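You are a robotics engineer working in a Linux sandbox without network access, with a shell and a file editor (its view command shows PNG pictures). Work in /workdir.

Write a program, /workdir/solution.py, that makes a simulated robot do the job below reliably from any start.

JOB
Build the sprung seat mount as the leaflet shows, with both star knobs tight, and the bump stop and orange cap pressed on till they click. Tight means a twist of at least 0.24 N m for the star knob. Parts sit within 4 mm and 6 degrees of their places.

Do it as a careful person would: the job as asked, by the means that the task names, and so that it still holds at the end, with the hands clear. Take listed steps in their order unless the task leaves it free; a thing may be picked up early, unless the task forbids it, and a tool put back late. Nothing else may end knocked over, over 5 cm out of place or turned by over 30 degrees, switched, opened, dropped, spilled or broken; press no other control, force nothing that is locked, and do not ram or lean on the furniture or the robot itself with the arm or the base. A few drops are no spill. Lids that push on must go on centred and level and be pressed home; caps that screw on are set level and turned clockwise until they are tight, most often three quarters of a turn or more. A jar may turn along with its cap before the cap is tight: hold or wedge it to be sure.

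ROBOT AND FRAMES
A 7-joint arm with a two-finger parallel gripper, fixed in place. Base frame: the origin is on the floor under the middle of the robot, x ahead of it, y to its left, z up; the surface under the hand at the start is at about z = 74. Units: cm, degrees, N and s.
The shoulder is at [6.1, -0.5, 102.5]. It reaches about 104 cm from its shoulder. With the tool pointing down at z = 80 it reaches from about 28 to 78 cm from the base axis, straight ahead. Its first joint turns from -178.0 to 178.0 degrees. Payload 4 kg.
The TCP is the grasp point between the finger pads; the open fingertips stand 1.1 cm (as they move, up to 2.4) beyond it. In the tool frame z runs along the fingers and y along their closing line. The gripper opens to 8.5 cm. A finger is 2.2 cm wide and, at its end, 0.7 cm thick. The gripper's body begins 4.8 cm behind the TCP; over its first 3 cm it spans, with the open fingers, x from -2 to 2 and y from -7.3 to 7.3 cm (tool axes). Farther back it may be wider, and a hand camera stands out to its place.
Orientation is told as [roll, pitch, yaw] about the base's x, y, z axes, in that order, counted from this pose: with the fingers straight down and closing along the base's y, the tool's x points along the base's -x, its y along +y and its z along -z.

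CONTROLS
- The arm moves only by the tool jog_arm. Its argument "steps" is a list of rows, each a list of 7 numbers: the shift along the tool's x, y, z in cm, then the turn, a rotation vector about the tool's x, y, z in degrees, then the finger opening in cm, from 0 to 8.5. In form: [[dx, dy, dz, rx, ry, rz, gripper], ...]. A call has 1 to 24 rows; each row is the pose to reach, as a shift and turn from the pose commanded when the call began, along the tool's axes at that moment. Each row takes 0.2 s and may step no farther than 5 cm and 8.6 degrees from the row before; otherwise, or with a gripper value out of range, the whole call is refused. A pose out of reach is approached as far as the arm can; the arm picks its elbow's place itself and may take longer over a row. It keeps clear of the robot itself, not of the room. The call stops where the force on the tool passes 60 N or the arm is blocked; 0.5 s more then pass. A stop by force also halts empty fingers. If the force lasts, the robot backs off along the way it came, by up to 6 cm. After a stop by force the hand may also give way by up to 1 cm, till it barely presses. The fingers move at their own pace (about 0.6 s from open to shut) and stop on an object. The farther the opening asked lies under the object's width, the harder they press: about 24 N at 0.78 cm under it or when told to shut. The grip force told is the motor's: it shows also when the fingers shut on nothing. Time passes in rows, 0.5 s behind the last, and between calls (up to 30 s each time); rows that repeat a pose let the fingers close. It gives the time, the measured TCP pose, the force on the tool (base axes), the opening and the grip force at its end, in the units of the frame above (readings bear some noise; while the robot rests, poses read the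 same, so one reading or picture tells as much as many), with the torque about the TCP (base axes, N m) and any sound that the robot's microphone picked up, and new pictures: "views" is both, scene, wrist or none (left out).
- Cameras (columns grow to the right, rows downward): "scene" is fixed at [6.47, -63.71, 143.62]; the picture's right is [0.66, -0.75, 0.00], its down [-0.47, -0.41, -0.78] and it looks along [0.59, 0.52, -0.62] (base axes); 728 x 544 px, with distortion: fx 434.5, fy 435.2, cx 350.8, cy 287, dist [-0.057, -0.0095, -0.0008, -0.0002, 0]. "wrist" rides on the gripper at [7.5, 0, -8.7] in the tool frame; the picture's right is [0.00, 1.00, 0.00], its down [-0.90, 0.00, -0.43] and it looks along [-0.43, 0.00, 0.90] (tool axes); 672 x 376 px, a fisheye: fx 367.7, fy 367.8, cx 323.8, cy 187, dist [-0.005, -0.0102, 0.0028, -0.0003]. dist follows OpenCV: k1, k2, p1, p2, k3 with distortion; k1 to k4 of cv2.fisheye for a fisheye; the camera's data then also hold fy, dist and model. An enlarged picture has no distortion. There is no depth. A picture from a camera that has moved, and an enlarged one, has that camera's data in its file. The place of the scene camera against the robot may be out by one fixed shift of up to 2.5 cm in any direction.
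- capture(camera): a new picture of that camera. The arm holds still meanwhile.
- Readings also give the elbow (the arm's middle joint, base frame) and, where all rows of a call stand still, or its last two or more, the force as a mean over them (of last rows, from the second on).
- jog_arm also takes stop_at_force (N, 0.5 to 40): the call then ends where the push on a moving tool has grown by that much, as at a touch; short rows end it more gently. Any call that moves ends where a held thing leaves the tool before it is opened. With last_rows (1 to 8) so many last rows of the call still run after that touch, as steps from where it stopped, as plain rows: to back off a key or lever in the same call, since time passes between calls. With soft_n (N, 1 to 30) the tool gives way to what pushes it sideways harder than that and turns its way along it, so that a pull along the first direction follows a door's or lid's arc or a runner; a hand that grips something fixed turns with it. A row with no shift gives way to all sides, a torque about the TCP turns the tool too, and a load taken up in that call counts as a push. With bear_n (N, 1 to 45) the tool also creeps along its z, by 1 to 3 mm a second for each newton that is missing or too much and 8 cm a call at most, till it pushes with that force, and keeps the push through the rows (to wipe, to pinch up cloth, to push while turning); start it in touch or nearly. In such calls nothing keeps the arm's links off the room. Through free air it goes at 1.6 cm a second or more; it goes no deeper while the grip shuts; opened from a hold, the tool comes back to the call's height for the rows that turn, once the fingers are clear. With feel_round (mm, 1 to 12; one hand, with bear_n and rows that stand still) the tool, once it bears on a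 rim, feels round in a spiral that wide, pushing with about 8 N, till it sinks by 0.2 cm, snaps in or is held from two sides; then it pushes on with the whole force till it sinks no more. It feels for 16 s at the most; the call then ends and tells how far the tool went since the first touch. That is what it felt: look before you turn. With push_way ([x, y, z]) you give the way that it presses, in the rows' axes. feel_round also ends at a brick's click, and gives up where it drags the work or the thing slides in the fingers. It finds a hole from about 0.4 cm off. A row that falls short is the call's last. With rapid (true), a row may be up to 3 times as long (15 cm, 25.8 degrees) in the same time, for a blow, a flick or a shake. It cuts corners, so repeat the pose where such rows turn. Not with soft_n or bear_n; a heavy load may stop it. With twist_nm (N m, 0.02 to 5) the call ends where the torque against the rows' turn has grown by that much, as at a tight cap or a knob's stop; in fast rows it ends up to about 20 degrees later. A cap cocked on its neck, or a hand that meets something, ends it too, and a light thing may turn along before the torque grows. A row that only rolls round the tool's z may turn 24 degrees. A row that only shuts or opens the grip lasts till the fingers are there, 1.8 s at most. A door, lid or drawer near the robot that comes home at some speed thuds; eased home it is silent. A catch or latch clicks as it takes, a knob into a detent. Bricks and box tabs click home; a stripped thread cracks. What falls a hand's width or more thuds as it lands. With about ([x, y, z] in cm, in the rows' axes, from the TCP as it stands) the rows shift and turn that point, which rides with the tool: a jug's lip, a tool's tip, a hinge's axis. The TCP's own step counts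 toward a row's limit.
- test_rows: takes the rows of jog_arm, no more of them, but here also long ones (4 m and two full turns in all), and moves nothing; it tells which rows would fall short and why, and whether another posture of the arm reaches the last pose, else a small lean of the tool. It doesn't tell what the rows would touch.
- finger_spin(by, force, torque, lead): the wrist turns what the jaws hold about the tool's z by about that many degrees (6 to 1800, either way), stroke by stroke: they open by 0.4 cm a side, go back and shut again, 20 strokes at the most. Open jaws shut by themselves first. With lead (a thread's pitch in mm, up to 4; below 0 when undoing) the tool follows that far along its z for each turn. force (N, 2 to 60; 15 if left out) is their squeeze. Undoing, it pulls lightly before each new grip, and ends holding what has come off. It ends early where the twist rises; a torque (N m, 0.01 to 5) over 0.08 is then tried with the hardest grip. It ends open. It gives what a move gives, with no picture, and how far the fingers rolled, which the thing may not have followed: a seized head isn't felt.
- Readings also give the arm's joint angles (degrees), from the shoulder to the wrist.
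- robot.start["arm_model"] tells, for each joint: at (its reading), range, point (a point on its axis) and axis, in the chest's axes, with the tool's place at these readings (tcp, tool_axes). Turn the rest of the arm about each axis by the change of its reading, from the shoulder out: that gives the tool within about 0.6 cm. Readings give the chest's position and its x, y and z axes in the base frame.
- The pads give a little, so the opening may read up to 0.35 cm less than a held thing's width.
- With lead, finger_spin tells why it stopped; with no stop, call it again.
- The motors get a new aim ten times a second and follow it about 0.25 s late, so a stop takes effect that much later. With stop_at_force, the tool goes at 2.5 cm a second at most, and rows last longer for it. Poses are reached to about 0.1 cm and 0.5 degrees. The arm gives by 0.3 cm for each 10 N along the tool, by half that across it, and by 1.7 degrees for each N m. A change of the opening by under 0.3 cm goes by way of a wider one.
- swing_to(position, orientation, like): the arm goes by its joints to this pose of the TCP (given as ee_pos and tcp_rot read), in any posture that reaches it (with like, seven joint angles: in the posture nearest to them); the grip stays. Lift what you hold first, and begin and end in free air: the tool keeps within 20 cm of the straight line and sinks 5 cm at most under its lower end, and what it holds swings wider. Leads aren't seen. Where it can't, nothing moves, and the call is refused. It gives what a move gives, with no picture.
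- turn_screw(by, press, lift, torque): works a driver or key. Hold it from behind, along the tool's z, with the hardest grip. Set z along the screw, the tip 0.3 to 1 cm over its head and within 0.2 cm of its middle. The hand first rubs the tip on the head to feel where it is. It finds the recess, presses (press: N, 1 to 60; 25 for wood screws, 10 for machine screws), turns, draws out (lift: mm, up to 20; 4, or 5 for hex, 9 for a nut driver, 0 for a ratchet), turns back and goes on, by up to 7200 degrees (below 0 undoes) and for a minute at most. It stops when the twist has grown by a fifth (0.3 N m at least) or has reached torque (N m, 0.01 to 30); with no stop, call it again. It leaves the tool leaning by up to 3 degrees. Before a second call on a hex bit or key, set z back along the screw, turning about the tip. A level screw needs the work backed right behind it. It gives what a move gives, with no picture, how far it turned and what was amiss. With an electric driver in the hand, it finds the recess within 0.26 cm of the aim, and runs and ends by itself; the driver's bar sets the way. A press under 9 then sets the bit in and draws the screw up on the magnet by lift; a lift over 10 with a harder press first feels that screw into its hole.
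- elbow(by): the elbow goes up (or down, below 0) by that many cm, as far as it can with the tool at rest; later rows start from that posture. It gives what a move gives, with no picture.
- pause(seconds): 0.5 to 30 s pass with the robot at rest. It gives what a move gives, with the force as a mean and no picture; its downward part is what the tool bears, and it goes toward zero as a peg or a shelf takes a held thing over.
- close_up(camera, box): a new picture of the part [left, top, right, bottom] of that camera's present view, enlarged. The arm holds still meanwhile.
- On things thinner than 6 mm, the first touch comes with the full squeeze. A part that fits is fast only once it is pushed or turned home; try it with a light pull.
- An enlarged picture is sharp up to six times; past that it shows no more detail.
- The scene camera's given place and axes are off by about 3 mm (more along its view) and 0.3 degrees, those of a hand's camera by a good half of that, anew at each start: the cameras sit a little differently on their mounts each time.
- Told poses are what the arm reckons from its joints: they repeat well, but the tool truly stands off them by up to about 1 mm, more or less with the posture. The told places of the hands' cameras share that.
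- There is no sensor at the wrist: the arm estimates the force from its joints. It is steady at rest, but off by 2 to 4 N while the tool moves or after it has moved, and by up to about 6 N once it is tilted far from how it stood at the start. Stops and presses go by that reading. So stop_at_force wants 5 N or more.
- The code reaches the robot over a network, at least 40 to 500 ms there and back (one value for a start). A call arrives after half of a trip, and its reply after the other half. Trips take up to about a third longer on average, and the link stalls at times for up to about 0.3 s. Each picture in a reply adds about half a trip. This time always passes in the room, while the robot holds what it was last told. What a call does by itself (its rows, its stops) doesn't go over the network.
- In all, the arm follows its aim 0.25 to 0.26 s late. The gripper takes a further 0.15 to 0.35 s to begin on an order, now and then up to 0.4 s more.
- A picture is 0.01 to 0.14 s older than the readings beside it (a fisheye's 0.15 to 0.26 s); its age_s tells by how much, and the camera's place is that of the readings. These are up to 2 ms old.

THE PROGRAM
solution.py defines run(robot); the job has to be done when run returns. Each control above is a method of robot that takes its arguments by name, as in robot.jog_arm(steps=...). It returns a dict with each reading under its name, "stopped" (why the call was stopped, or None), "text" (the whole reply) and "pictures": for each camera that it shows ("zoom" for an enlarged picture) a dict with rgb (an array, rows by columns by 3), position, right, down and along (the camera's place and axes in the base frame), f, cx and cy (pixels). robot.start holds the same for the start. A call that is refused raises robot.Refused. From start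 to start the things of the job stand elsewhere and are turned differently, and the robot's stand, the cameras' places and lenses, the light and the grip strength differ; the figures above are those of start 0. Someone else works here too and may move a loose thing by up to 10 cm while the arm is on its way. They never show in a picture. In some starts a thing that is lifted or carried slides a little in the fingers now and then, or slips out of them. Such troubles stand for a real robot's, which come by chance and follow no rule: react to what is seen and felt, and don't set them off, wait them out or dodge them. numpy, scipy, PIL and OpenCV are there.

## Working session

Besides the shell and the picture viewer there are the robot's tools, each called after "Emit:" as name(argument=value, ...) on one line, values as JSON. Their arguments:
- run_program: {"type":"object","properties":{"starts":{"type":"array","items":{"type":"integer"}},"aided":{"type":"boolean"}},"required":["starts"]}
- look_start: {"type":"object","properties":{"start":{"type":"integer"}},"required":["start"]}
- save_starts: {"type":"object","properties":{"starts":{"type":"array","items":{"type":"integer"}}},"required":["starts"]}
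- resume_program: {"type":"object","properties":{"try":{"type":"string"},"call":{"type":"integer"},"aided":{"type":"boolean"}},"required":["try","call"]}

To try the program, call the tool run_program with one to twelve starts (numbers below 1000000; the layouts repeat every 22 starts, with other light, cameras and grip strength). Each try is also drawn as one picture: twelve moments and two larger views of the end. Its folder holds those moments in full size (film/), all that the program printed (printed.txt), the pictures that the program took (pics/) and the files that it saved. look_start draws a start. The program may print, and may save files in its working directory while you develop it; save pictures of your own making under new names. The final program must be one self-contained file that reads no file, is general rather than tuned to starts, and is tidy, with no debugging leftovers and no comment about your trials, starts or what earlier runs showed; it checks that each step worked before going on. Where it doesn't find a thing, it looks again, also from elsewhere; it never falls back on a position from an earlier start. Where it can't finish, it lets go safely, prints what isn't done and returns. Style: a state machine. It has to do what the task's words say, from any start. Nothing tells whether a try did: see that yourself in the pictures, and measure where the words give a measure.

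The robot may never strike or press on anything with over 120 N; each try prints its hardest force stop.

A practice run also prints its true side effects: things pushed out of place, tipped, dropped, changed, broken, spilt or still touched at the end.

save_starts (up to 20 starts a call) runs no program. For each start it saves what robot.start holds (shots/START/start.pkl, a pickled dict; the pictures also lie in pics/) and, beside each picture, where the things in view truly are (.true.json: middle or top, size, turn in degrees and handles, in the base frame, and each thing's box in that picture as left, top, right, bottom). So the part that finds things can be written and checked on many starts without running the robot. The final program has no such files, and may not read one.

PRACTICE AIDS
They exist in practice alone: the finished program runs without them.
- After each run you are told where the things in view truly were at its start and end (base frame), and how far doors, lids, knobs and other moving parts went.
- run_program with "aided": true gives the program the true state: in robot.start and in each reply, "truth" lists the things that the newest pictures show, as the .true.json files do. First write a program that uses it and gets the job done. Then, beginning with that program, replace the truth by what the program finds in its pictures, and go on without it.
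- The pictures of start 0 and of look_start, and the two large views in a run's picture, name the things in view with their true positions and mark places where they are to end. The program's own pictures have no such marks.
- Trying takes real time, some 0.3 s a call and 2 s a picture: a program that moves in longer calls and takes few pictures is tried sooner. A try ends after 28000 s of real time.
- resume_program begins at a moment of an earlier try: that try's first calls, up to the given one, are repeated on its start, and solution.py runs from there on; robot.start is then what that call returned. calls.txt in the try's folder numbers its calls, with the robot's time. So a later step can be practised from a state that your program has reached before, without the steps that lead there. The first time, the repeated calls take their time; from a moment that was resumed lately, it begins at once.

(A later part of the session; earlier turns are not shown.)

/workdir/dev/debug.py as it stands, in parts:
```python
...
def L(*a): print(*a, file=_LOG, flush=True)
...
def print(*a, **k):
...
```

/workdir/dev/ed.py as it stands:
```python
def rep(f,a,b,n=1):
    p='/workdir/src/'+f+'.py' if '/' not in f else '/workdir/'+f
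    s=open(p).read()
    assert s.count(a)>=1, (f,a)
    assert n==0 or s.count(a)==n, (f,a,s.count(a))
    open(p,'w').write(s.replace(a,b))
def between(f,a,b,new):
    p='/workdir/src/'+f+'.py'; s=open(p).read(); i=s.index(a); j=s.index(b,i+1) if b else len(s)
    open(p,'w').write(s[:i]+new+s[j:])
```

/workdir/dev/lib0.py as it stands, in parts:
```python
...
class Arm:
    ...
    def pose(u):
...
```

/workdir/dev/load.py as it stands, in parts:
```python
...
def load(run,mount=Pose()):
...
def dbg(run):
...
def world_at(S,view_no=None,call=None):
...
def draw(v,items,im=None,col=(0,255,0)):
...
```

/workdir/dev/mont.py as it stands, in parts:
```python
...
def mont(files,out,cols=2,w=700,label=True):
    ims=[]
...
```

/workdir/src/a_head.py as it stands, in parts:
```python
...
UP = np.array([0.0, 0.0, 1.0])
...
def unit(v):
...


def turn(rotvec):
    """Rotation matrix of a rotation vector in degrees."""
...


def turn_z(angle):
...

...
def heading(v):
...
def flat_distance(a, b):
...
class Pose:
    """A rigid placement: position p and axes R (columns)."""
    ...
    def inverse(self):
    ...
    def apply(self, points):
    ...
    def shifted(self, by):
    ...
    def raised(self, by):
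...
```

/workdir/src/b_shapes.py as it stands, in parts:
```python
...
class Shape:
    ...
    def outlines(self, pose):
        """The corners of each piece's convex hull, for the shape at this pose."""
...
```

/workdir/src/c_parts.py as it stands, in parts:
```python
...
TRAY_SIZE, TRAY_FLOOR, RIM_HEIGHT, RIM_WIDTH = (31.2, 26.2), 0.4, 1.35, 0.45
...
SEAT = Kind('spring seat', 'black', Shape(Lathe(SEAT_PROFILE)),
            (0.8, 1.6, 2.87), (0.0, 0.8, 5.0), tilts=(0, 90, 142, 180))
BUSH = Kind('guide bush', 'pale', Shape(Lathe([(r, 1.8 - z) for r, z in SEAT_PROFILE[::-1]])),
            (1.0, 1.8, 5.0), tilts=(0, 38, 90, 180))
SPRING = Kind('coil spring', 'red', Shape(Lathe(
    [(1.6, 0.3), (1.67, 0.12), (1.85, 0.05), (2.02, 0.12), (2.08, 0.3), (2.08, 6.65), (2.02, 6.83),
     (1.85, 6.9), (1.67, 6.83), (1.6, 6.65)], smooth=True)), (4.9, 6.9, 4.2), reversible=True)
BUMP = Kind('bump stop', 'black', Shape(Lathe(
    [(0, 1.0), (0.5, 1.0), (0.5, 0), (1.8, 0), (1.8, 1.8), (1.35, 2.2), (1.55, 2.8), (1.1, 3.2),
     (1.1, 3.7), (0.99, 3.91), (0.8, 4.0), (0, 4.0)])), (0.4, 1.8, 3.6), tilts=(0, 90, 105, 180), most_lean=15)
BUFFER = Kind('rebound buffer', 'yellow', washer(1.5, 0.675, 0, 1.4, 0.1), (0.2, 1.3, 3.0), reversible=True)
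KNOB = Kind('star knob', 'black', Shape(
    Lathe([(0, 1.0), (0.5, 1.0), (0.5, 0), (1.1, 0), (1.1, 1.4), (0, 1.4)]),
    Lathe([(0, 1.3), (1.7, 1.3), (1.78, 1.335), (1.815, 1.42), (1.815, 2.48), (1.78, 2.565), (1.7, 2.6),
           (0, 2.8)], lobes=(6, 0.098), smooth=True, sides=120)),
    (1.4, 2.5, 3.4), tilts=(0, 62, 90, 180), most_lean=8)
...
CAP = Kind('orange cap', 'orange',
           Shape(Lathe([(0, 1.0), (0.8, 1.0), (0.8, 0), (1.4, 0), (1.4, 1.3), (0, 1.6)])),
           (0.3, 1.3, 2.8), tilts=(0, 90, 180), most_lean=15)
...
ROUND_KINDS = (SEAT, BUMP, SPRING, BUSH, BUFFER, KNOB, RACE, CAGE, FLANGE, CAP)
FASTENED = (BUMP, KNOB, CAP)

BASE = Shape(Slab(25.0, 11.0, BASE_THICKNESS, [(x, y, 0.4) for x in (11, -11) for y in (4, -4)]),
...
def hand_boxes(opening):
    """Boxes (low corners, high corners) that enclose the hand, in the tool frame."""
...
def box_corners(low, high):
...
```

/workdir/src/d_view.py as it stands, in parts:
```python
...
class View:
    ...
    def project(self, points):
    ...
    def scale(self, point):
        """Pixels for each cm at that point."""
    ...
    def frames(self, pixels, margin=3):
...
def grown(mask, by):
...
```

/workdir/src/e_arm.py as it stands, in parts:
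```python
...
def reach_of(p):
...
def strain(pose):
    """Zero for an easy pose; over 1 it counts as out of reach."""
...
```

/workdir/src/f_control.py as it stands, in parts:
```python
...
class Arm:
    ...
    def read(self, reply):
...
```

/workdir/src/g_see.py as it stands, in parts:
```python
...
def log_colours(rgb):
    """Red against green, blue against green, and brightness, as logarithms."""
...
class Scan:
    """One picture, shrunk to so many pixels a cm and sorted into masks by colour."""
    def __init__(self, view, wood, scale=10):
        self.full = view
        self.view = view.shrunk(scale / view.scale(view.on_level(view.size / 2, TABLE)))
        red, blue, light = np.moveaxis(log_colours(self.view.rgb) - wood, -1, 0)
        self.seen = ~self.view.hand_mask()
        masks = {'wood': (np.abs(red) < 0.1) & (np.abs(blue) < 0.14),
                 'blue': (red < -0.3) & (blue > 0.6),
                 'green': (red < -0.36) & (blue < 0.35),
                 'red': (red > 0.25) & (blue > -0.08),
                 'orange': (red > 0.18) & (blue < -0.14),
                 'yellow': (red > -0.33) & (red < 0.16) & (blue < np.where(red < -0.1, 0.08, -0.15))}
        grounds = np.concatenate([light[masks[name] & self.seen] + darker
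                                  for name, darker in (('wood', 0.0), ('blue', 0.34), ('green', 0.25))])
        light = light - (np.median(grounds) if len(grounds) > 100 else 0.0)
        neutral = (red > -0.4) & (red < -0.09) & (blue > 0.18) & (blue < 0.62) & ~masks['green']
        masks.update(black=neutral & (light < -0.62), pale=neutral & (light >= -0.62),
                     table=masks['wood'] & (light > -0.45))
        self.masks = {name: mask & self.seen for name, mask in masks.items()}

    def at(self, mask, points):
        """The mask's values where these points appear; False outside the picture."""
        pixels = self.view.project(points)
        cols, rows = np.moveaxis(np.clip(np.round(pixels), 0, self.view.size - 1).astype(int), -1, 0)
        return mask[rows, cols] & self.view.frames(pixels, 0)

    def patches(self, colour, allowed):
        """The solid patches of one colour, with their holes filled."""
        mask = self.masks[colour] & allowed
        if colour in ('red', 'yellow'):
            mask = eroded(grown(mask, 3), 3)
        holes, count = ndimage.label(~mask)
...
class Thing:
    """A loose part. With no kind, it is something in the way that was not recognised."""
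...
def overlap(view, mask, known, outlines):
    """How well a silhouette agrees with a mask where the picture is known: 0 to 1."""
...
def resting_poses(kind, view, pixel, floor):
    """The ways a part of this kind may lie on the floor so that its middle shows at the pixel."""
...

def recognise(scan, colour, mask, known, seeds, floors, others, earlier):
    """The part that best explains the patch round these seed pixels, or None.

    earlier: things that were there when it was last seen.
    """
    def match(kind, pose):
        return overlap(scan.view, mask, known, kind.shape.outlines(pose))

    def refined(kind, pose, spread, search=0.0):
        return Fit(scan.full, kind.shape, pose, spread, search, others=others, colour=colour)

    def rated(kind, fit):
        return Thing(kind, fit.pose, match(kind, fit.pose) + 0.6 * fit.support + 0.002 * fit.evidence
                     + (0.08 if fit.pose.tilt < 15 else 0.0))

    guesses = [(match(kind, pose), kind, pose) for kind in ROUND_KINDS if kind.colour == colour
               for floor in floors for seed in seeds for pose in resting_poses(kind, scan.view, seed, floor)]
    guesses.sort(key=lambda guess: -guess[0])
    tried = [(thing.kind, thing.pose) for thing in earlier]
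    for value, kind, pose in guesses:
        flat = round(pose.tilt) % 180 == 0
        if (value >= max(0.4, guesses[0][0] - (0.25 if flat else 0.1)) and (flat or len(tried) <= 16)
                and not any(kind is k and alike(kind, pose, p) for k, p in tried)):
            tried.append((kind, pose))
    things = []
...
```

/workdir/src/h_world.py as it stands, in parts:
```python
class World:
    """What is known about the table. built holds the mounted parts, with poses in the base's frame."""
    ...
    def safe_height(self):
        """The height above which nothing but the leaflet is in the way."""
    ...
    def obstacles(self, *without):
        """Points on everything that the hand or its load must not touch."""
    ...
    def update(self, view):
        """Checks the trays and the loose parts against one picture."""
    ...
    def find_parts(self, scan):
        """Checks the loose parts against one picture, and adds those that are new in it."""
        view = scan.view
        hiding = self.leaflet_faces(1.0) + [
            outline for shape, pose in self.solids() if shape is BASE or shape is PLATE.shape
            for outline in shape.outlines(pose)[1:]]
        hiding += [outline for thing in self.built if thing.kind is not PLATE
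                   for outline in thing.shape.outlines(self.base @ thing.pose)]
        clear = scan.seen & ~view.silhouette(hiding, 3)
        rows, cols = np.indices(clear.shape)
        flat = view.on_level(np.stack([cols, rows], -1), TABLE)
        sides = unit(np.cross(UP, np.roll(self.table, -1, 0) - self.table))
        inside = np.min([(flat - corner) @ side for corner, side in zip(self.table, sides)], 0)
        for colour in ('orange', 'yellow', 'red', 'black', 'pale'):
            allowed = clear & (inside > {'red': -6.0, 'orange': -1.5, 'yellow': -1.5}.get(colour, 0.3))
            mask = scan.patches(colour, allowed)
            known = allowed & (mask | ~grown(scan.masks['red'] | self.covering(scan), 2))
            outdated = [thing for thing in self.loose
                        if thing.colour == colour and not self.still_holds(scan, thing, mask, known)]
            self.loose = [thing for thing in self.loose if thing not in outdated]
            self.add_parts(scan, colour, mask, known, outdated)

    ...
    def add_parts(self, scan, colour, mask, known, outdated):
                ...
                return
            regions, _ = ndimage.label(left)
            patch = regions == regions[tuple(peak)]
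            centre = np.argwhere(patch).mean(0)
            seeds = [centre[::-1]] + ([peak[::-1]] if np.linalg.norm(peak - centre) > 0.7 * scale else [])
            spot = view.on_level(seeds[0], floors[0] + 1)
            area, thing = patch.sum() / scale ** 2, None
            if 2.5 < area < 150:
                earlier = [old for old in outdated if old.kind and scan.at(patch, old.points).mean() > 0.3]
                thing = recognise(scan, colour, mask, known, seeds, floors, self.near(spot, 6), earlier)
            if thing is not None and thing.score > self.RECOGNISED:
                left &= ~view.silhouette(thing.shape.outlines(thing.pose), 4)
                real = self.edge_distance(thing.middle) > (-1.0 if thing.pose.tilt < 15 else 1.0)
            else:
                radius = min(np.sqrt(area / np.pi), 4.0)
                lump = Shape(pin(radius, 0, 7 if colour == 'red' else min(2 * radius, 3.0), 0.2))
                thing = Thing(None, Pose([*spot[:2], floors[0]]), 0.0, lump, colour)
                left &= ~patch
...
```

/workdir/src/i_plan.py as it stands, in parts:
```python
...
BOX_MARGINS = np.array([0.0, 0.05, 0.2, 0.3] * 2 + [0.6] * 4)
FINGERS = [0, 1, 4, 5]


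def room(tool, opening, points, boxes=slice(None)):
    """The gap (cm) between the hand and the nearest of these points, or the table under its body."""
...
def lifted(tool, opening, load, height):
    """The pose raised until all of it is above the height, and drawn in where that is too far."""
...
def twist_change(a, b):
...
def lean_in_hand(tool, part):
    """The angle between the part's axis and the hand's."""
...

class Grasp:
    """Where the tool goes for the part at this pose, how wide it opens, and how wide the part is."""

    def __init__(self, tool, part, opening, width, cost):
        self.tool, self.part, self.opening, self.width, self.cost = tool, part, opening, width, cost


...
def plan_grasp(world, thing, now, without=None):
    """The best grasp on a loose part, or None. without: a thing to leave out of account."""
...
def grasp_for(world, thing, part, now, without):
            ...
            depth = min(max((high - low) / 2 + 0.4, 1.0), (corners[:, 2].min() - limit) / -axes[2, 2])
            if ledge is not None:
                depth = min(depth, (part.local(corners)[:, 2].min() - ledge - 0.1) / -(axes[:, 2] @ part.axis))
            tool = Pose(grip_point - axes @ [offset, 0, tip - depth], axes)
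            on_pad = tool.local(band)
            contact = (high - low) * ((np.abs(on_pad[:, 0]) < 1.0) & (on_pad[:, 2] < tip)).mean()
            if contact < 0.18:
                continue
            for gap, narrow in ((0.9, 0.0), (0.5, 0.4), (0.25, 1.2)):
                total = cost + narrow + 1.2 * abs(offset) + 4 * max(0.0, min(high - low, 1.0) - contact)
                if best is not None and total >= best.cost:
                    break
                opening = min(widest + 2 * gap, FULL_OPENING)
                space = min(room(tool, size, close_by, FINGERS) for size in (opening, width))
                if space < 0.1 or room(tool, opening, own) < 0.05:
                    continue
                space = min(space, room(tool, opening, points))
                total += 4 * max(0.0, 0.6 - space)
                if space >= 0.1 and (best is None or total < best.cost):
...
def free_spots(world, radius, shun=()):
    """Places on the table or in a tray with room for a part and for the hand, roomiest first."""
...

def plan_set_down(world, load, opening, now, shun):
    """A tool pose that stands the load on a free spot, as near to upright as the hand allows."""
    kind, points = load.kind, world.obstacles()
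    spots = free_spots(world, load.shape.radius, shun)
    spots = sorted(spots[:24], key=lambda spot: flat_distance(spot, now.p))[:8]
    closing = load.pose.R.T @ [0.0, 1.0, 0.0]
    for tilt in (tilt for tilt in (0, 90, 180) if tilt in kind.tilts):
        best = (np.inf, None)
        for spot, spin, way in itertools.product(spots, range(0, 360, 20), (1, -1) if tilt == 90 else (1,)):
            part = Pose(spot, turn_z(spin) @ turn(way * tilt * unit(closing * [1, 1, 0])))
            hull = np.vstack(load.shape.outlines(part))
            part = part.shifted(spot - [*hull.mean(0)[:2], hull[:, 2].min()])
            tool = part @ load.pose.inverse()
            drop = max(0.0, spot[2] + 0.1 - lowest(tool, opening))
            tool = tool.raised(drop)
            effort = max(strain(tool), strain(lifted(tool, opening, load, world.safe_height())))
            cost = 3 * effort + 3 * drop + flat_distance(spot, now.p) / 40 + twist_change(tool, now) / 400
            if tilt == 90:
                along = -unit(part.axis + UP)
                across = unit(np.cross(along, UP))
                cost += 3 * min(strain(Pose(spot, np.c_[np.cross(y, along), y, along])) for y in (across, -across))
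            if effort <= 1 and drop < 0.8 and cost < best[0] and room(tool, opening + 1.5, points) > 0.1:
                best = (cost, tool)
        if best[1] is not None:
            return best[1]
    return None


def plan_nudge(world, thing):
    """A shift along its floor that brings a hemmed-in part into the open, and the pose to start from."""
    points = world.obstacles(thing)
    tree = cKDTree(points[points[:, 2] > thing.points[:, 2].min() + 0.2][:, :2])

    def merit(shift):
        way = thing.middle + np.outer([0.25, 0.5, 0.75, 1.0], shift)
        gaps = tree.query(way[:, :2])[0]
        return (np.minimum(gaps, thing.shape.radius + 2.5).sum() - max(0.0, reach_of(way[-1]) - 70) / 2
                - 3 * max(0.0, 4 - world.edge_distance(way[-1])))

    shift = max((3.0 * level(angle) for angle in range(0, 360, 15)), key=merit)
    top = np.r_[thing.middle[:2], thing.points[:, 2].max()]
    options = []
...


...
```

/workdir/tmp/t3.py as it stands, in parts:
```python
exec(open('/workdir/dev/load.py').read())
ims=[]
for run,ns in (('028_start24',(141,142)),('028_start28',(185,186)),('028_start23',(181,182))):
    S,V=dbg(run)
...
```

View /workdir/tmp/a.png

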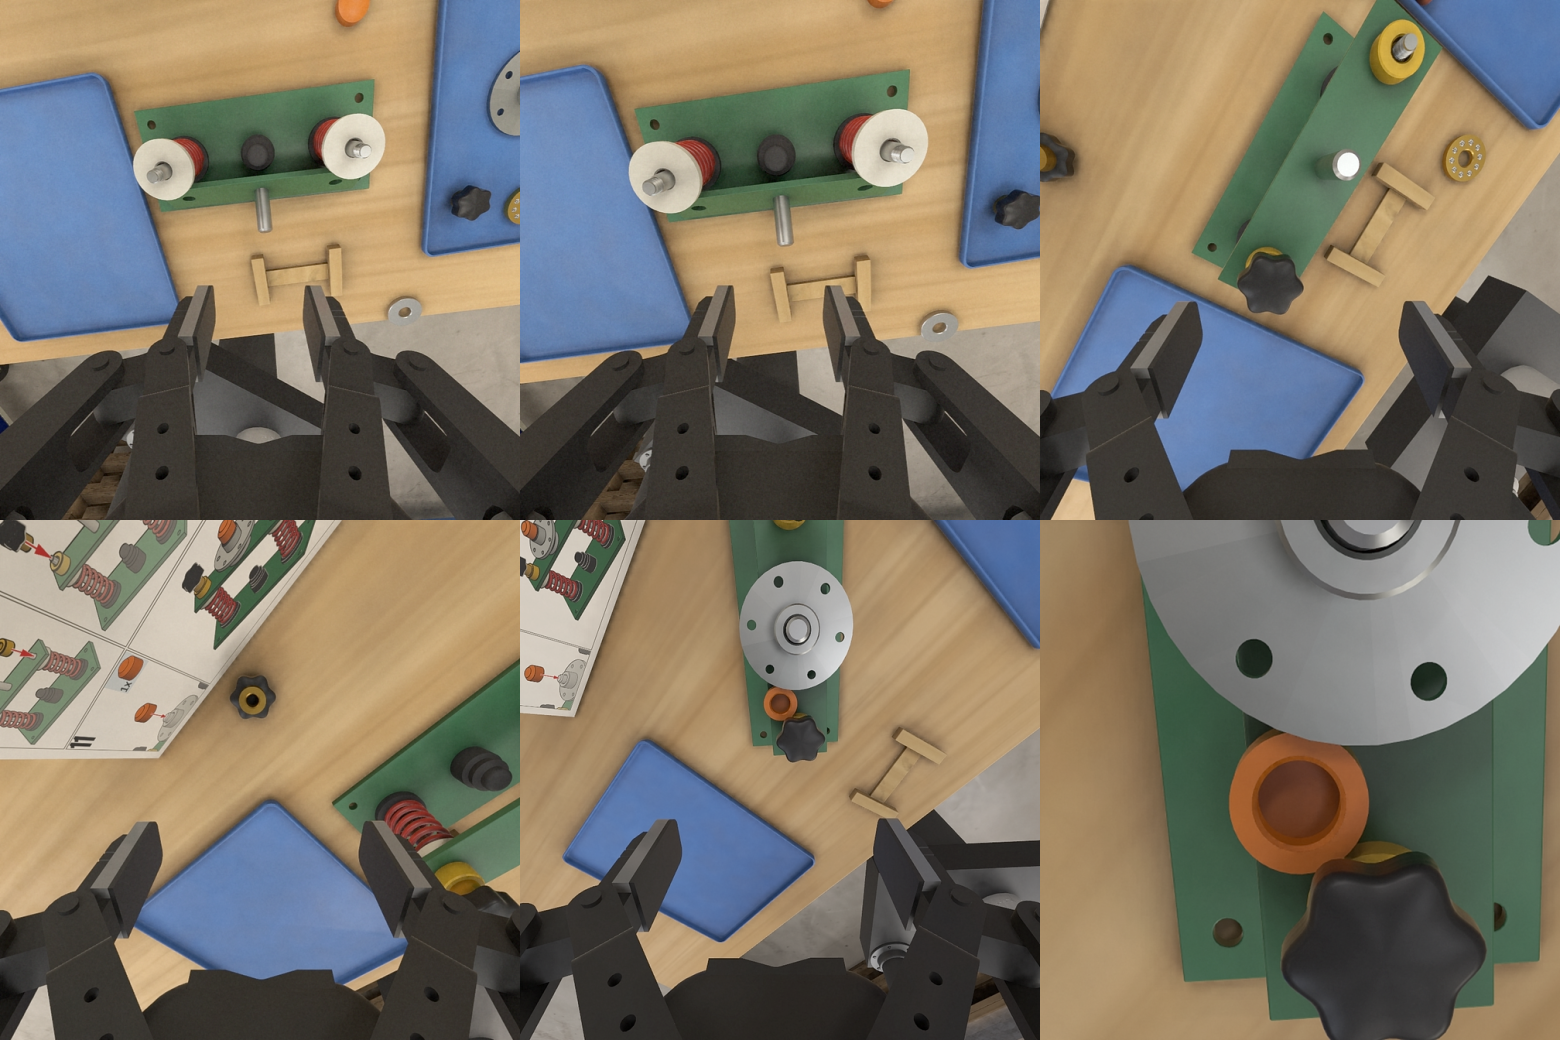

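```bash
cd /workdir && cat > tmp/e1.py <<'EOF'
exec(open('/workdir/dev/ed.py').read())
between('i_plan','def plan_set_down(','def plan_nudge(','''def plan_set_down(world, load, opening, now, shun):
    """A tool pose that puts the load on a free spot, upright or else well placed for the next grasp."""
    points = world.obstacles()
    spots = free_spots(world, load.shape.radius, shun)
    spots = sorted(spots[:24], key=lambda spot: flat_distance(spot, now.p))[::2]
    for tilt, stance, drop in set_down_ways(load, opening):
        options = []
        for spin in range(0, 360, 20):
            best = (np.inf, None)
            for spot in spots:
                tool = Pose(spot + UP * drop, turn_z(spin)) @ stance
                effort = max(strain(tool), strain(lifted(tool, opening, load, world.safe_height())))
                cost = 3 * effort + flat_distance(spot, now.p) / 40 + twist_change(tool, now) / 400
                if tilt:
                    cost += abs(reach_of(spot) - 50) / 5 - min(room(Pose(spot + UP * 3), 0.0, points), 3)
                if effort <= 1 and cost < best[0] and room(tool, opening + 1.5, points) > 0.1:
                    best = (cost, tool)
            options += [best] * (best[1] is not None)
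        if tilt:
            grasps = [plan_grasp(world, Thing(load.kind, tool.raised(-drop) @ load.pose), now) for _, tool in options]
            options = [(cost + grasp.cost, tool) for (cost, tool), grasp in zip(options, grasps) if grasp]
        if options:
            return min(options, key=lambda option: option[0])[1]
    return None


''')
rep('i_plan','''                if tilt:
                    cost += abs(reach_of(spot) - 50) / 5 - min(room(Pose(spot + UP * 3), 0.0, points), 3)
''','''                if tilt:
                    cost += abs(reach_of(spot) - 50) / 5 + spots_rank[tuple(spot)] / 8
''')
rep('i_plan','''    spots = free_spots(world, load.shape.radius, shun)
    spots = sorted(spots[:24], key=lambda spot: flat_distance(spot, now.p))[::2]
''','''    spots = free_spots(world, load.shape.radius, shun)[:24:2]
''')
rep('i_plan','''            for spot in spots:
                tool = Pose(spot + UP * drop, turn_z(spin)) @ stance
''','''            for rank, spot in enumerate(spots):
                tool = Pose(spot + UP * drop, turn_z(spin)) @ stance
''')
rep('i_plan','''                cost = 3 * effort + flat_distance(spot, now.p) / 40 + twist_change(tool, now) / 400
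                if tilt:
                    cost += abs(reach_of(spot) - 50) / 5 + spots_rank[tuple(spot)] / 8
''','''                cost = 3 * effort + rank / 10 + flat_distance(spot, now.p) / 40 + twist_change(tool, now) / 400
''')
rep('i_plan','''class Grasp:''','''def set_down_ways(load, opening):
    """The ways to put the load on a floor at height 0, upright first.

    Each is the part's tilt, the tool's pose, and how far above the floor the hand has to let go.
    """
    closing = unit(load.pose.R[1] * [1, 1, 0])
    corners = box_corners(*hand_boxes(opening))
    margins = np.where(BOX_MARGINS > 0.1, BOX_MARGINS + TRAY_FLOOR, 0.0) + 0.15
    for tilt in (tilt for tilt in (0, 90, -90, 180) if abs(tilt) in load.kind.tilts):
        part = Pose(R=turn(tilt * closing))
        hull = np.vstack(load.shape.outlines(part))
        tool = part.shifted(-np.r_[hull.mean(0)[:2], hull[:, 2].min()]) @ load.pose.inverse()
        drop = max(0.0, (margins - tool.apply(corners)[..., 2].min(1)).max())
        if drop < MOST_DROP:
            yield abs(tilt), tool, drop


def detour(load, opening):
    """The cost of a grasp that does not do for mounting: it grows with the regrasps still to come."""
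    if lean_in_hand(Pose(), load.pose) <= load.kind.most_lean:
        return 0.0
    return min((tilt / 10 + 3 * drop for tilt, _, drop in set_down_ways(load, opening)), default=25.0)


class Grasp:''')
rep('i_plan','''FINGERS = [0, 1, 4, 5]
''','''FINGERS = [0, 1, 4, 5]
MOST_DROP = 1.6
''')
rep('i_plan','''            for gap, narrow in ((0.9, 0.0), (0.5, 0.4), (0.25, 1.2)):
                total = cost + narrow + 1.2 * abs(offset) + 4 * max(0.0, min(high - low, 1.0) - contact)
''','''            least = (cost + 1.2 * abs(offset) + 4 * max(0.0, min(high - low, 1.0) - contact)
                     + detour(Thing(kind, tool.inverse() @ part), width))
            for gap, narrow in ((0.9, 0.0), (0.5, 0.4), (0.25, 1.2)):
                total = least + narrow
''')
rep('g_see','''        self.masks = {name: mask & self.seen for name, mask in masks.items()}
''','''        self.masks = {name: mask & self.seen for name, mask in masks.items()}
        hubs = self.brass_hubs()
        self.masks.update(black=self.masks['black'] | grown(hubs, 2), yellow=self.masks['yellow'] & ~hubs)

    def brass_hubs(self):
        """The yellow patches that are largely fringed with black: the hubs of fallen knobs."""
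        yellow = ndimage.binary_fill_holes(self.masks['yellow'])
        patches, count = ndimage.label(grown(yellow, 4))
        fringe = (patches > 0) & ~grown(yellow, 2)
        black, whole = (np.bincount(patches[where], minlength=count + 1)
                        for where in (fringe & self.masks['black'], fringe))
        return yellow & (black > 0.25 * whole)[patches]
''')
EOF
python tmp/e1.py && cat > tmp/t4.py <<'EOF'
exec(open('/workdir/dev/load.py').read())
ims=[]
for run,ns in (('028_start28',(185,186,187,188)),):
    S,V=dbg(run)
    for n in ns:
        w,_=world_at(S,183); w.update(V[n]); print(n,[(t.kind and t.kind.name,t.colour,np.round(t.middle,1),round(t.pose.tilt),round(t.score,2)) for t in w.loose if flat_distance(t.middle,[69,1])<6])
        ims.append(draw(V[n],[(t.shape,t.pose) for t in w.loose]))
import re
for run in ('026_start5','026_start11','026_start14'):
    S,V=dbg(run); log=open(f'runs/{run}/log.txt').read()
    log=log[log.index('DROP star knob'):]; ns=[int(x) for x in re.findall(r'picture (\d+) #\d+ (?:after_loss|find|search)',log)][:4]
    for n in ns:
        w,_=world_at(S,ns[0]); w.update(V[n]); print(run,n,[(t.kind and t.kind.name,t.colour,np.round(t.middle,1),round(t.pose.tilt),round(t.score,2)) for t in w.loose if (t.kind is KNOB or not t.kind or t.kind is BUFFER) and V[n].frames(V[n].project(t.middle))])
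        ims.append(draw(V[n],[(t.shape,t.pose) for t in w.loose]))
mont(ims,'/workdir/tmp/a.png',4,390)
EOF
python tmp/t4.py
```

```text
185 [('rebound buffer', 'yellow', array([70.4,  1.5, 75.5]), 103, 1.27), ('star knob', 'black', array([68.9,  1.3, 75.4]), 5, 1.21)]
186 [('star knob', 'black', array([69.6,  1.5, 75.4]), 178, 1.61)]
187 [('star knob', 'black', array([69.6,  1.5, 75.4]), 178, 1.59)]
188 [('star knob', 'black', array([69.7,  1.6, 75.2]), 178, 1.51)]
026_start5 69 [('star knob', 'black', array([41.9, 26.8, 76.4]), 101, 1.44)]
026_start5 70 [(None, 'pale', array([42.4, 49.3, 75.5]), 0, 0.0), ('star knob', 'black', array([41.9, 26.8, 75.8]), 91, 1.5)]
026_start5 71 [('star knob', 'black', array([41.9, 26.7, 75.9]), 88, 1.42)]
026_start5 74 [('star knob', 'black', array([51.7, 28.5, 75.5]), 7, 1.65)]
026_start11 65 []
026_start11 66 []
026_start11 67 []
026_start11 68 [('star knob', 'black', array([40.8, 50.2, 76.3]), 84, 1.18)]
026_start14 61 [(None, 'pale', array([ 1.1, 55.9, 75.4]), 0, 0.0), ('rebound buffer', 'yellow', array([63.5,  1.2, 75.1]), 0, 1.41), ('rebound buffer', 'yellow', array([59.6, 36.5, 74.6]), 0, 1.63), ('rebound buffer', 'yellow', array([30.1, 26.9, 74.7]), 0, 1.25), ('star knob', 'black', array([ 62.3, -10.3,  75.1]), 1, 1.59), ('star knob', 'black', array([56.7,  3.6, 76.4]), 89, 1.5)]
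026_start14 62 [('rebound buffer', 'yellow', array([63.5,  1.2, 75.1]), 0, 1.41), ('rebound buffer', 'yellow', array([59.6, 36.5, 74.6]), 0, 1.63), ('rebound buffer', 'yellow', array([30.1, 26.9, 74.7]), 0, 1.25), ('star knob', 'black', array([56.7,  3.6, 75.9]), 89, 1.53)]
026_start14 63 [('star knob', 'black', array([56.7,  3.6, 75.9]), 88, 1.45)]
026_start14 66 [('rebound buffer', 'yellow', array([63.5,  1.2, 75.1]), 0, 1.41), ('rebound buffer', 'yellow', array([30.1, 26.9, 74.7]), 0, 1.25), ('star knob', 'black', array([ 62.3, -10.3,  75.1]), 1, 1.59), ('star knob', 'black', array([63.4,  8.1, 75.7]), 0, 1.61)]
```

View /workdir/tmp/a.png

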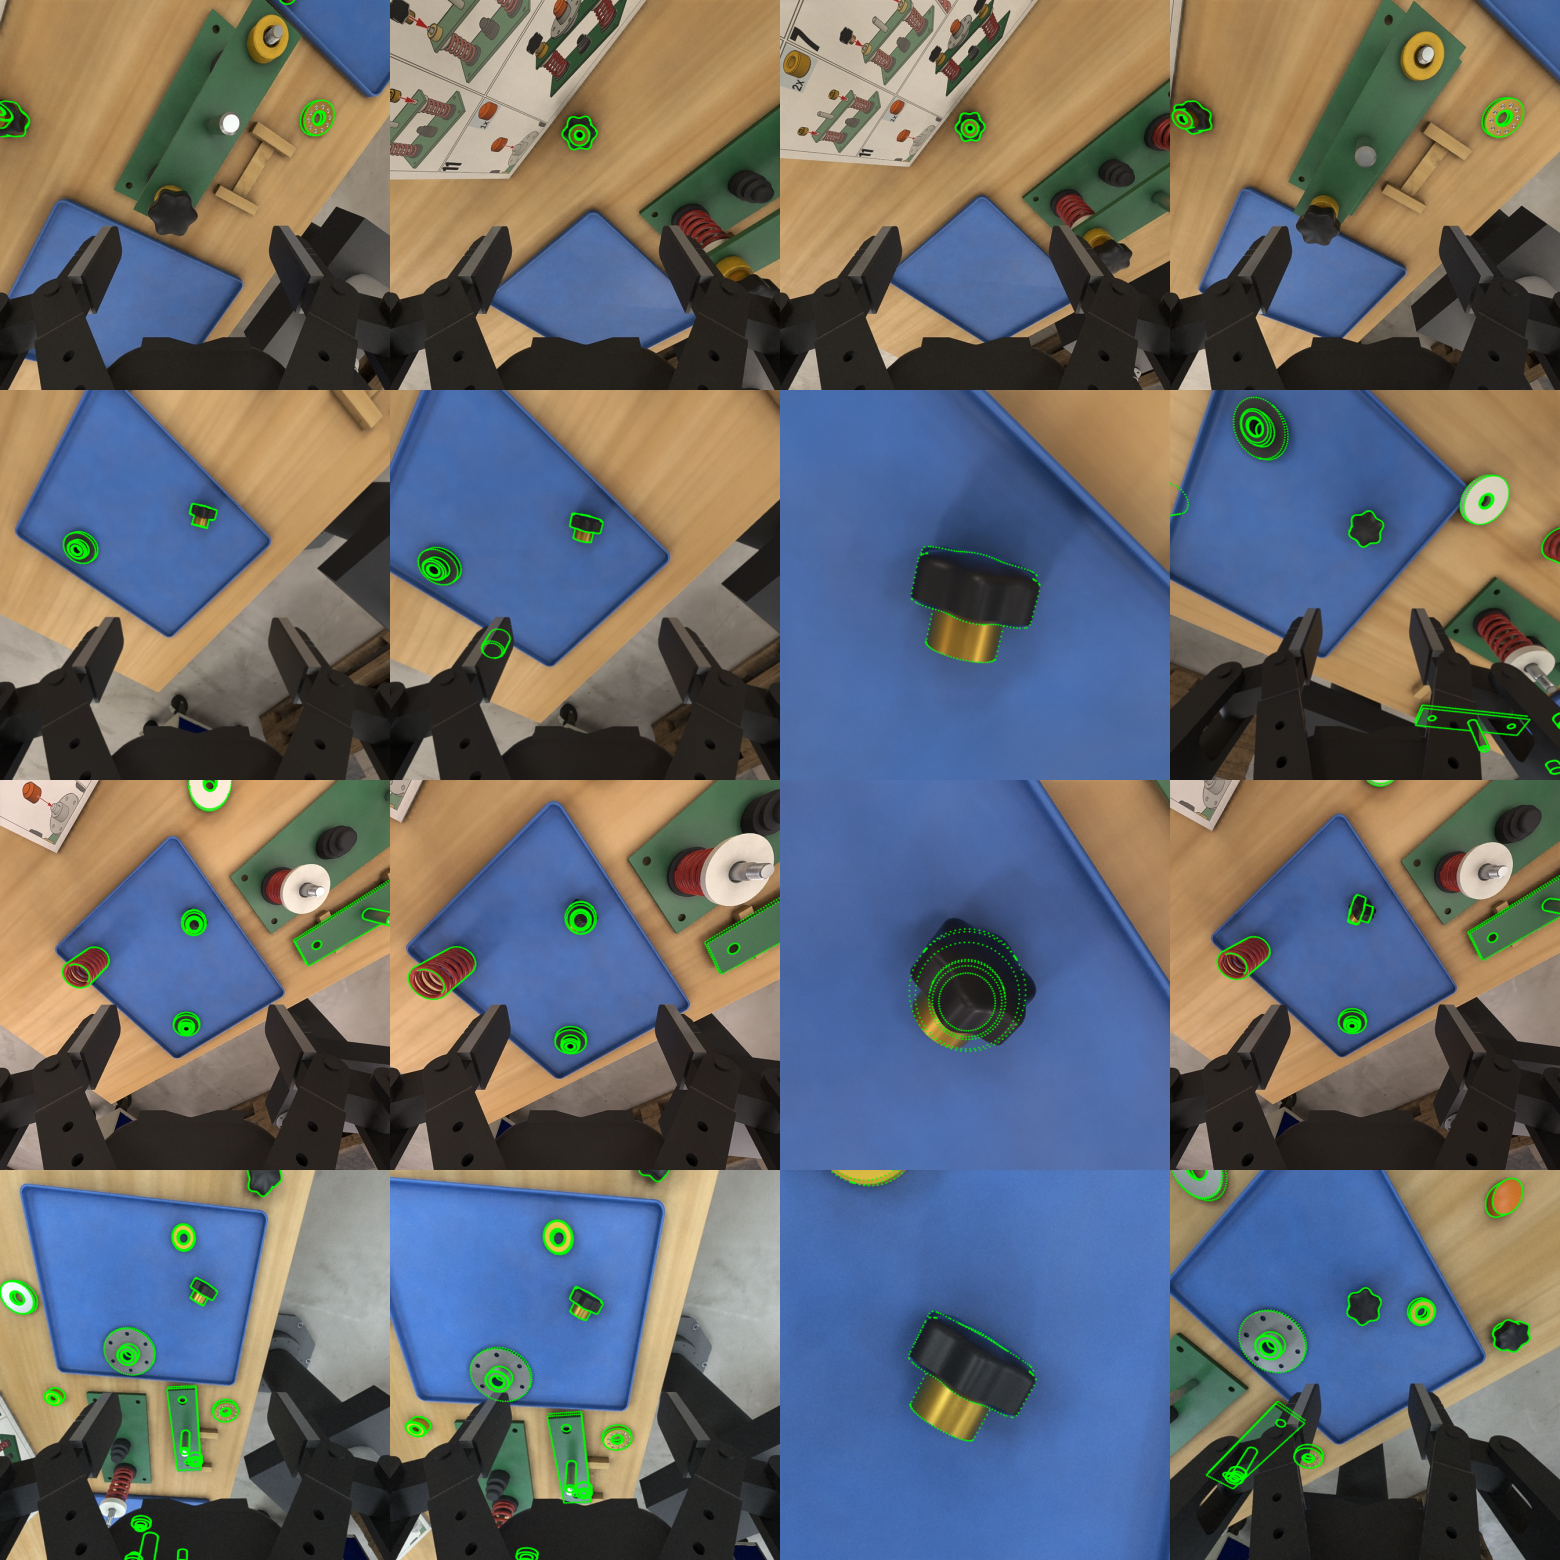

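```bash
cd /workdir && cat > tmp/e1.py <<'EOF'
exec(open('/workdir/dev/ed.py').read())
rep('g_see','def recognise(scan, colour, mask, known, seeds, floors, others, earlier):','def recognise(scan, kinds, mask, known, seeds, floors, others, earlier):')
rep('g_see','''"""The part that best explains the patch round these seed pixels, or None.''','''"""The part of these kinds that best explains the patch round the seed pixels, or None.''')
rep('g_see','search, others=others, colour=colour)\n\n    def rated','search, others=others, colour=kind.colour)\n\n    def rated')
rep('g_see','''for kind in ROUND_KINDS if kind.colour == colour
               for floor in floors for seed in seeds for pose in resting_poses(kind, scan.view, seed, floor)]''','''for kind in kinds for floor in floors for seed in seeds
               for pose in resting_poses(kind, scan.view, seed, floor)]''')
rep('h_world','''                earlier = [old for old in outdated if old.kind and scan.at(patch, old.points).mean() > 0.3]
                thing = recognise(scan, colour, mask''','''                earlier = [old for old in outdated if old.kind in kinds and scan.at(patch, old.points).mean() > 0.3]
                thing = recognise(scan, kinds, mask''')
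rep('h_world','''        view = scan.view
        left = mask &''','''        view, mounted = scan.view, [thing.kind for thing in self.built]
        kinds = [kind for kind in ROUND_KINDS if kind.colour == colour and mounted.count(kind) < 1 + (kind in PAIRED)]
        left = mask &''')
rep('c_parts','''FASTENED = (BUMP, KNOB, CAP)
''','''PAIRED = (SEAT, SPRING, BUSH, BUFFER, KNOB)
FASTENED = (BUMP, KNOB, CAP)
''')
EOF
python tmp/e1.py && cat > tmp/t4.py <<'EOF'
exec(open('/workdir/dev/load.py').read())
ims=[]
S,V=dbg('026_start11')
for n in (65,66,67,68):
    w,_=world_at(S,65); w.update(V[n]); T=[t for t in w.loose if flat_distance(t.middle,[40.8,50.2])<4]
    print(n,[(t.kind and t.kind.name,t.colour,np.round(t.middle,1),round(t.pose.tilt),round(t.score,2)) for t in T])
    sc=Scan(V[n],w.wood); u=V[n].project(np.array([40.8,50.2,76])).astype(int); r=int(4*V[n].scale(np.array([40.8,50.2,76])))
    m=cv2.resize(np.dstack([sc.masks[k] for k in ('black','yellow','orange')]).astype(np.uint8)*255,tuple(V[n].size),interpolation=cv2.INTER_NEAREST)
    for im in (draw(V[n],[(t.shape,t.pose) for t in T]),m): ims.append(cv2.resize(im[max(u[1]-r,0):u[1]+r,max(u[0]-r,0):u[0]+r],(300,300)))
mont(ims,'/workdir/tmp/a.png',4,300)
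for sp in (0,10,20,30):
    P=np.vstack(KNOB.shape.hulls)@turn_z(sp).T; H=ConvexHull(P[:,[0,2]]); print(sp,sorted([(round(float(np.linalg.norm(np.diff(P[s][:,[0,2]],axis=0))),1),round(np.degrees(np.arccos(-e[1])))) for s,e in zip(H.simplices,H.equations)])[-6:])
EOF
python tmp/t4.py
```

```text
65 [('star knob', 'black', array([40.7, 49.6, 76.3]), 98, 1.17)]
66 [('star knob', 'black', array([40.9, 50. , 75.9]), 63, 1.13)]
67 [(None, 'black', array([40.4, 50.2, 75.9]), 0, 0.0)]
68 [('star knob', 'black', array([40.8, 50.2, 76.3]), 84, 1.18)]
0 [(1.1, 90), (1.6, 57), (1.6, 57), (1.9, 174), (1.9, 174), (2.2, 0)]
10 [(1.1, 90), (1.6, 58), (1.6, 58), (1.8, 174), (1.8, 174), (2.2, 0)]
20 [(1.1, 90), (1.5, 61), (1.5, 61), (1.8, 174), (1.8, 174), (2.2, 0)]
30 [(1.1, 90), (1.5, 63), (1.5, 63), (1.7, 173), (1.7, 173), (2.2, 0)]
```

View /workdir/tmp/a.png

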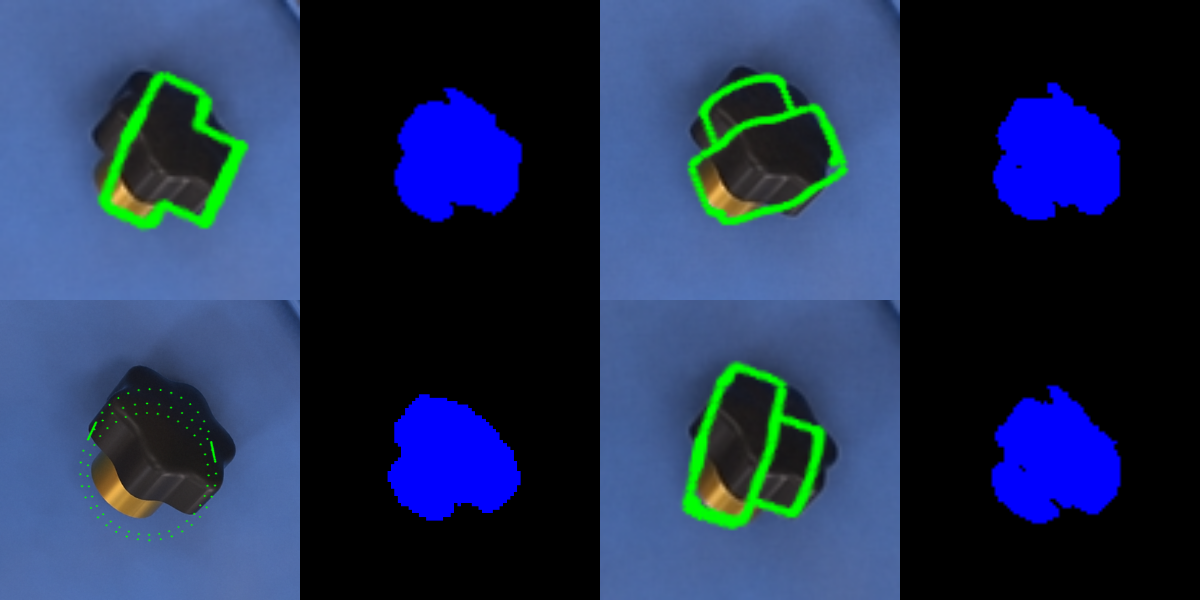

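```bash
cd /workdir && cat > tmp/e1.py <<'EOF'
exec(open('/workdir/dev/ed.py').read())
rep('g_see','''        hubs = self.brass_hubs()
        self.masks.update(black=self.masks['black'] | grown(hubs, 2), yellow=self.masks['yellow'] & ~hubs)
''','''        hubs = self.brass_hubs()
        self.masks.update(brass=hubs, black=self.masks['black'] | grown(hubs, 2), yellow=self.masks['yellow'] & ~hubs)
''')
rep('g_see','''        return overlap(scan.view, mask, known, kind.shape.outlines(pose))

''','''        outlines = kind.shape.outlines(pose)
        hub = overlap(scan.view, scan.masks['brass'], known, outlines[:1]) if kind is KNOB else 0.0
        return overlap(scan.view, mask, known, outlines) + 0.4 * hub

''')
EOF
python tmp/e1.py; cat >> tmp/t4.py <<'EOF'
v=V[67]; L=log_colours(v.rgb)-w.wood; u=v.project(np.array([40.8,50.2,76])); r=4*v.scale(np.array([40.8,50.2,76]))
for name,(x,y) in dict(sheen=(180,100),top=(170,130),shadow=(205,75),shadow2=(100,110),tray=(30,250)).items():
    c=(u-r+np.array([x,y])/300*2*r).astype(int); print(name,L[c[1]-3:c[1]+3,c[0]-3:c[0]+3].mean((0,1)))
EOF
python tmp/t4.py | grep -v "^[0-9]* \[(1"
```

```text
65 [('star knob', 'black', array([40.7, 49.6, 76.3]), 98, 1.17)]
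66 [('star knob', 'black', array([41. , 49.9, 75.8]), 0, 1.12)]
67 [(None, 'black', array([40.4, 50.2, 75.9]), 0, 0.0)]
68 [('star knob', 'black', array([41. , 50. , 75.8]), 5, 1.15)]
sheen [-0.402  0.741 -1.699]
top [-0.166  0.417 -1.639]
shadow [-0.524  0.812 -0.661]
shadow2 [-0.489  0.786 -1.003]
tray [-0.56   0.815 -0.349]
```

View /workdir/tmp/a.png

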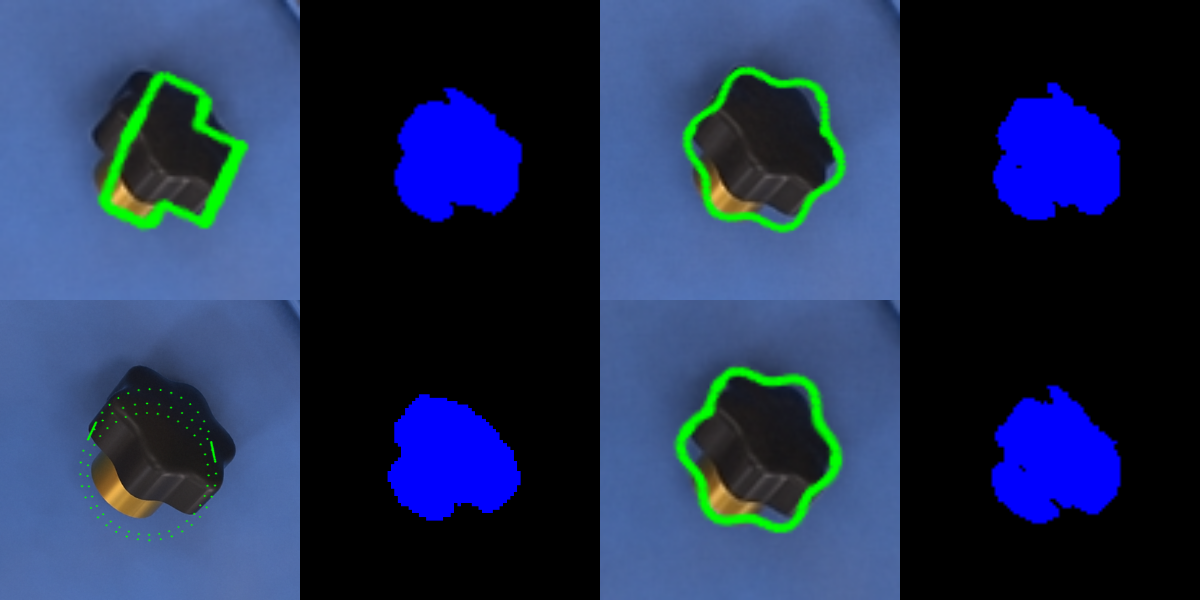

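```bash
cd /workdir && cat > tmp/e1.py <<'EOF'
exec(open('/workdir/dev/ed.py').read())
rep('g_see','''        masks.update(black=neutral & (light < -0.62), pale=neutral & (light >= -0.62),
''','''        glossy = (light < -1.45) & (red < -0.09) & (blue > 0.4)
        masks.update(black=neutral & (light < -0.62) | glossy, pale=neutral & (light >= -0.62),
''')
EOF
python tmp/e1.py; cat > tmp/t4.py <<'EOF'
exec(open('/workdir/dev/load.py').read())
ims=[]
S,V=dbg('026_start11')
_F=Fit
class Fit(_F):
    def __init__(s,view,shape,guess,spread,search=0.0,**k):
        _F.__init__(s,view,shape,guess,spread,search,**k)
        if n==67 and shape is KNOB.shape and search: print('   guess t%.0f h%.0f -> t%.0f h%.0f sup %.2f ev %.0f'%(guess.tilt,heading(guess.axis),s.pose.tilt,heading(s.pose.axis),s.support,s.evidence))
World.fit_tray=lambda s,v,p:p; World.check_plate=lambda s,c:0
for n in (65,66,67,68):
    w,_=world_at(S,65); w.update(V[n]); T=[t for t in w.loose if flat_distance(t.middle,[40.8,50.2])<4]
    print(n,[(t.kind and t.kind.name,t.colour,np.round(t.middle,1),round(t.pose.tilt),round(t.score,2)) for t in T])
    sc=Scan(V[n],w.wood); u=V[n].project(np.array([40.8,50.2,76])).astype(int); r=int(4*V[n].scale(np.array([40.8,50.2,76])))
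    m=cv2.resize(np.dstack([sc.masks[k] for k in ('black','brass','orange')]).astype(np.uint8)*255,tuple(V[n].size),interpolation=cv2.INTER_NEAREST)
    for im in (draw(V[n],[(t.shape,t.pose) for t in T]),m): ims.append(cv2.resize(im[max(u[1]-r,0):u[1]+r,max(u[0]-r,0):u[0]+r],(300,300)))
mont(ims,'/workdir/tmp/a.png',4,300)
EOF
python tmp/t4.py
```

```text
65 [('star knob', 'black', array([40.7, 50.1, 75.9]), 66, 1.63)]
66 [('star knob', 'black', array([40.7, 50.1, 75.7]), 64, 1.7)]
   guess t62 h-30 -> t66 h-24 sup 0.59 ev 46
   guess t62 h-30 -> t65 h-29 sup 0.89 ev 82
   guess t62 h-30 -> t65 h-34 sup 0.59 ev 47
   guess t62 h-60 -> t62 h-56 sup 0.50 ev 40
   guess t180 h0 -> t180 h163 sup 0.37 ev 42
   guess t62 h75 -> t64 h68 sup 0.43 ev 35
   guess t180 h0 -> t180 h160 sup 0.40 ev 41
   guess t62 h-60 -> t57 h-57 sup 0.46 ev 31
   guess t62 h75 -> t69 h77 sup 0.44 ev 37
   guess t62 h75 -> t63 h72 sup 0.40 ev 31
   guess t90 h-30 -> t91 h-34 sup 0.52 ev 42
   guess t180 h0 -> t180 h-85 sup 0.36 ev 33
   guess t90 h-45 -> t85 h-43 sup 0.51 ev 39
   guess t62 h-150 -> t63 h-146 sup 0.42 ev 28
   guess t62 h-60 -> t65 h-59 sup 0.40 ev 31
   guess t90 h-45 -> t87 h-40 sup 0.51 ev 37
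   guess t62 h0 -> t65 h-1 sup 0.42 ev 30
   guess t0 h0 -> t0 h75 sup 0.42 ev 22
   guess t0 h0 -> t0 h22 sup 0.36 ev 5
   guess t0 h0 -> t0 h114 sup 0.42 ev 18
   guess t71 h-33 -> t65 h-29 sup 0.88 ev 78
   guess t75 h-27 -> t65 h-29 sup 0.89 ev 78
   guess t60 h-24 -> t65 h-29 sup 0.89 ev 78
   guess t55 h-32 -> t65 h-29 sup 0.89 ev 78
67 [('star knob', 'black', array([40.7, 50.1, 75.9]), 65, 1.61)]
68 [('star knob', 'black', array([40.7, 50.1, 75.8]), 65, 1.66)]
```

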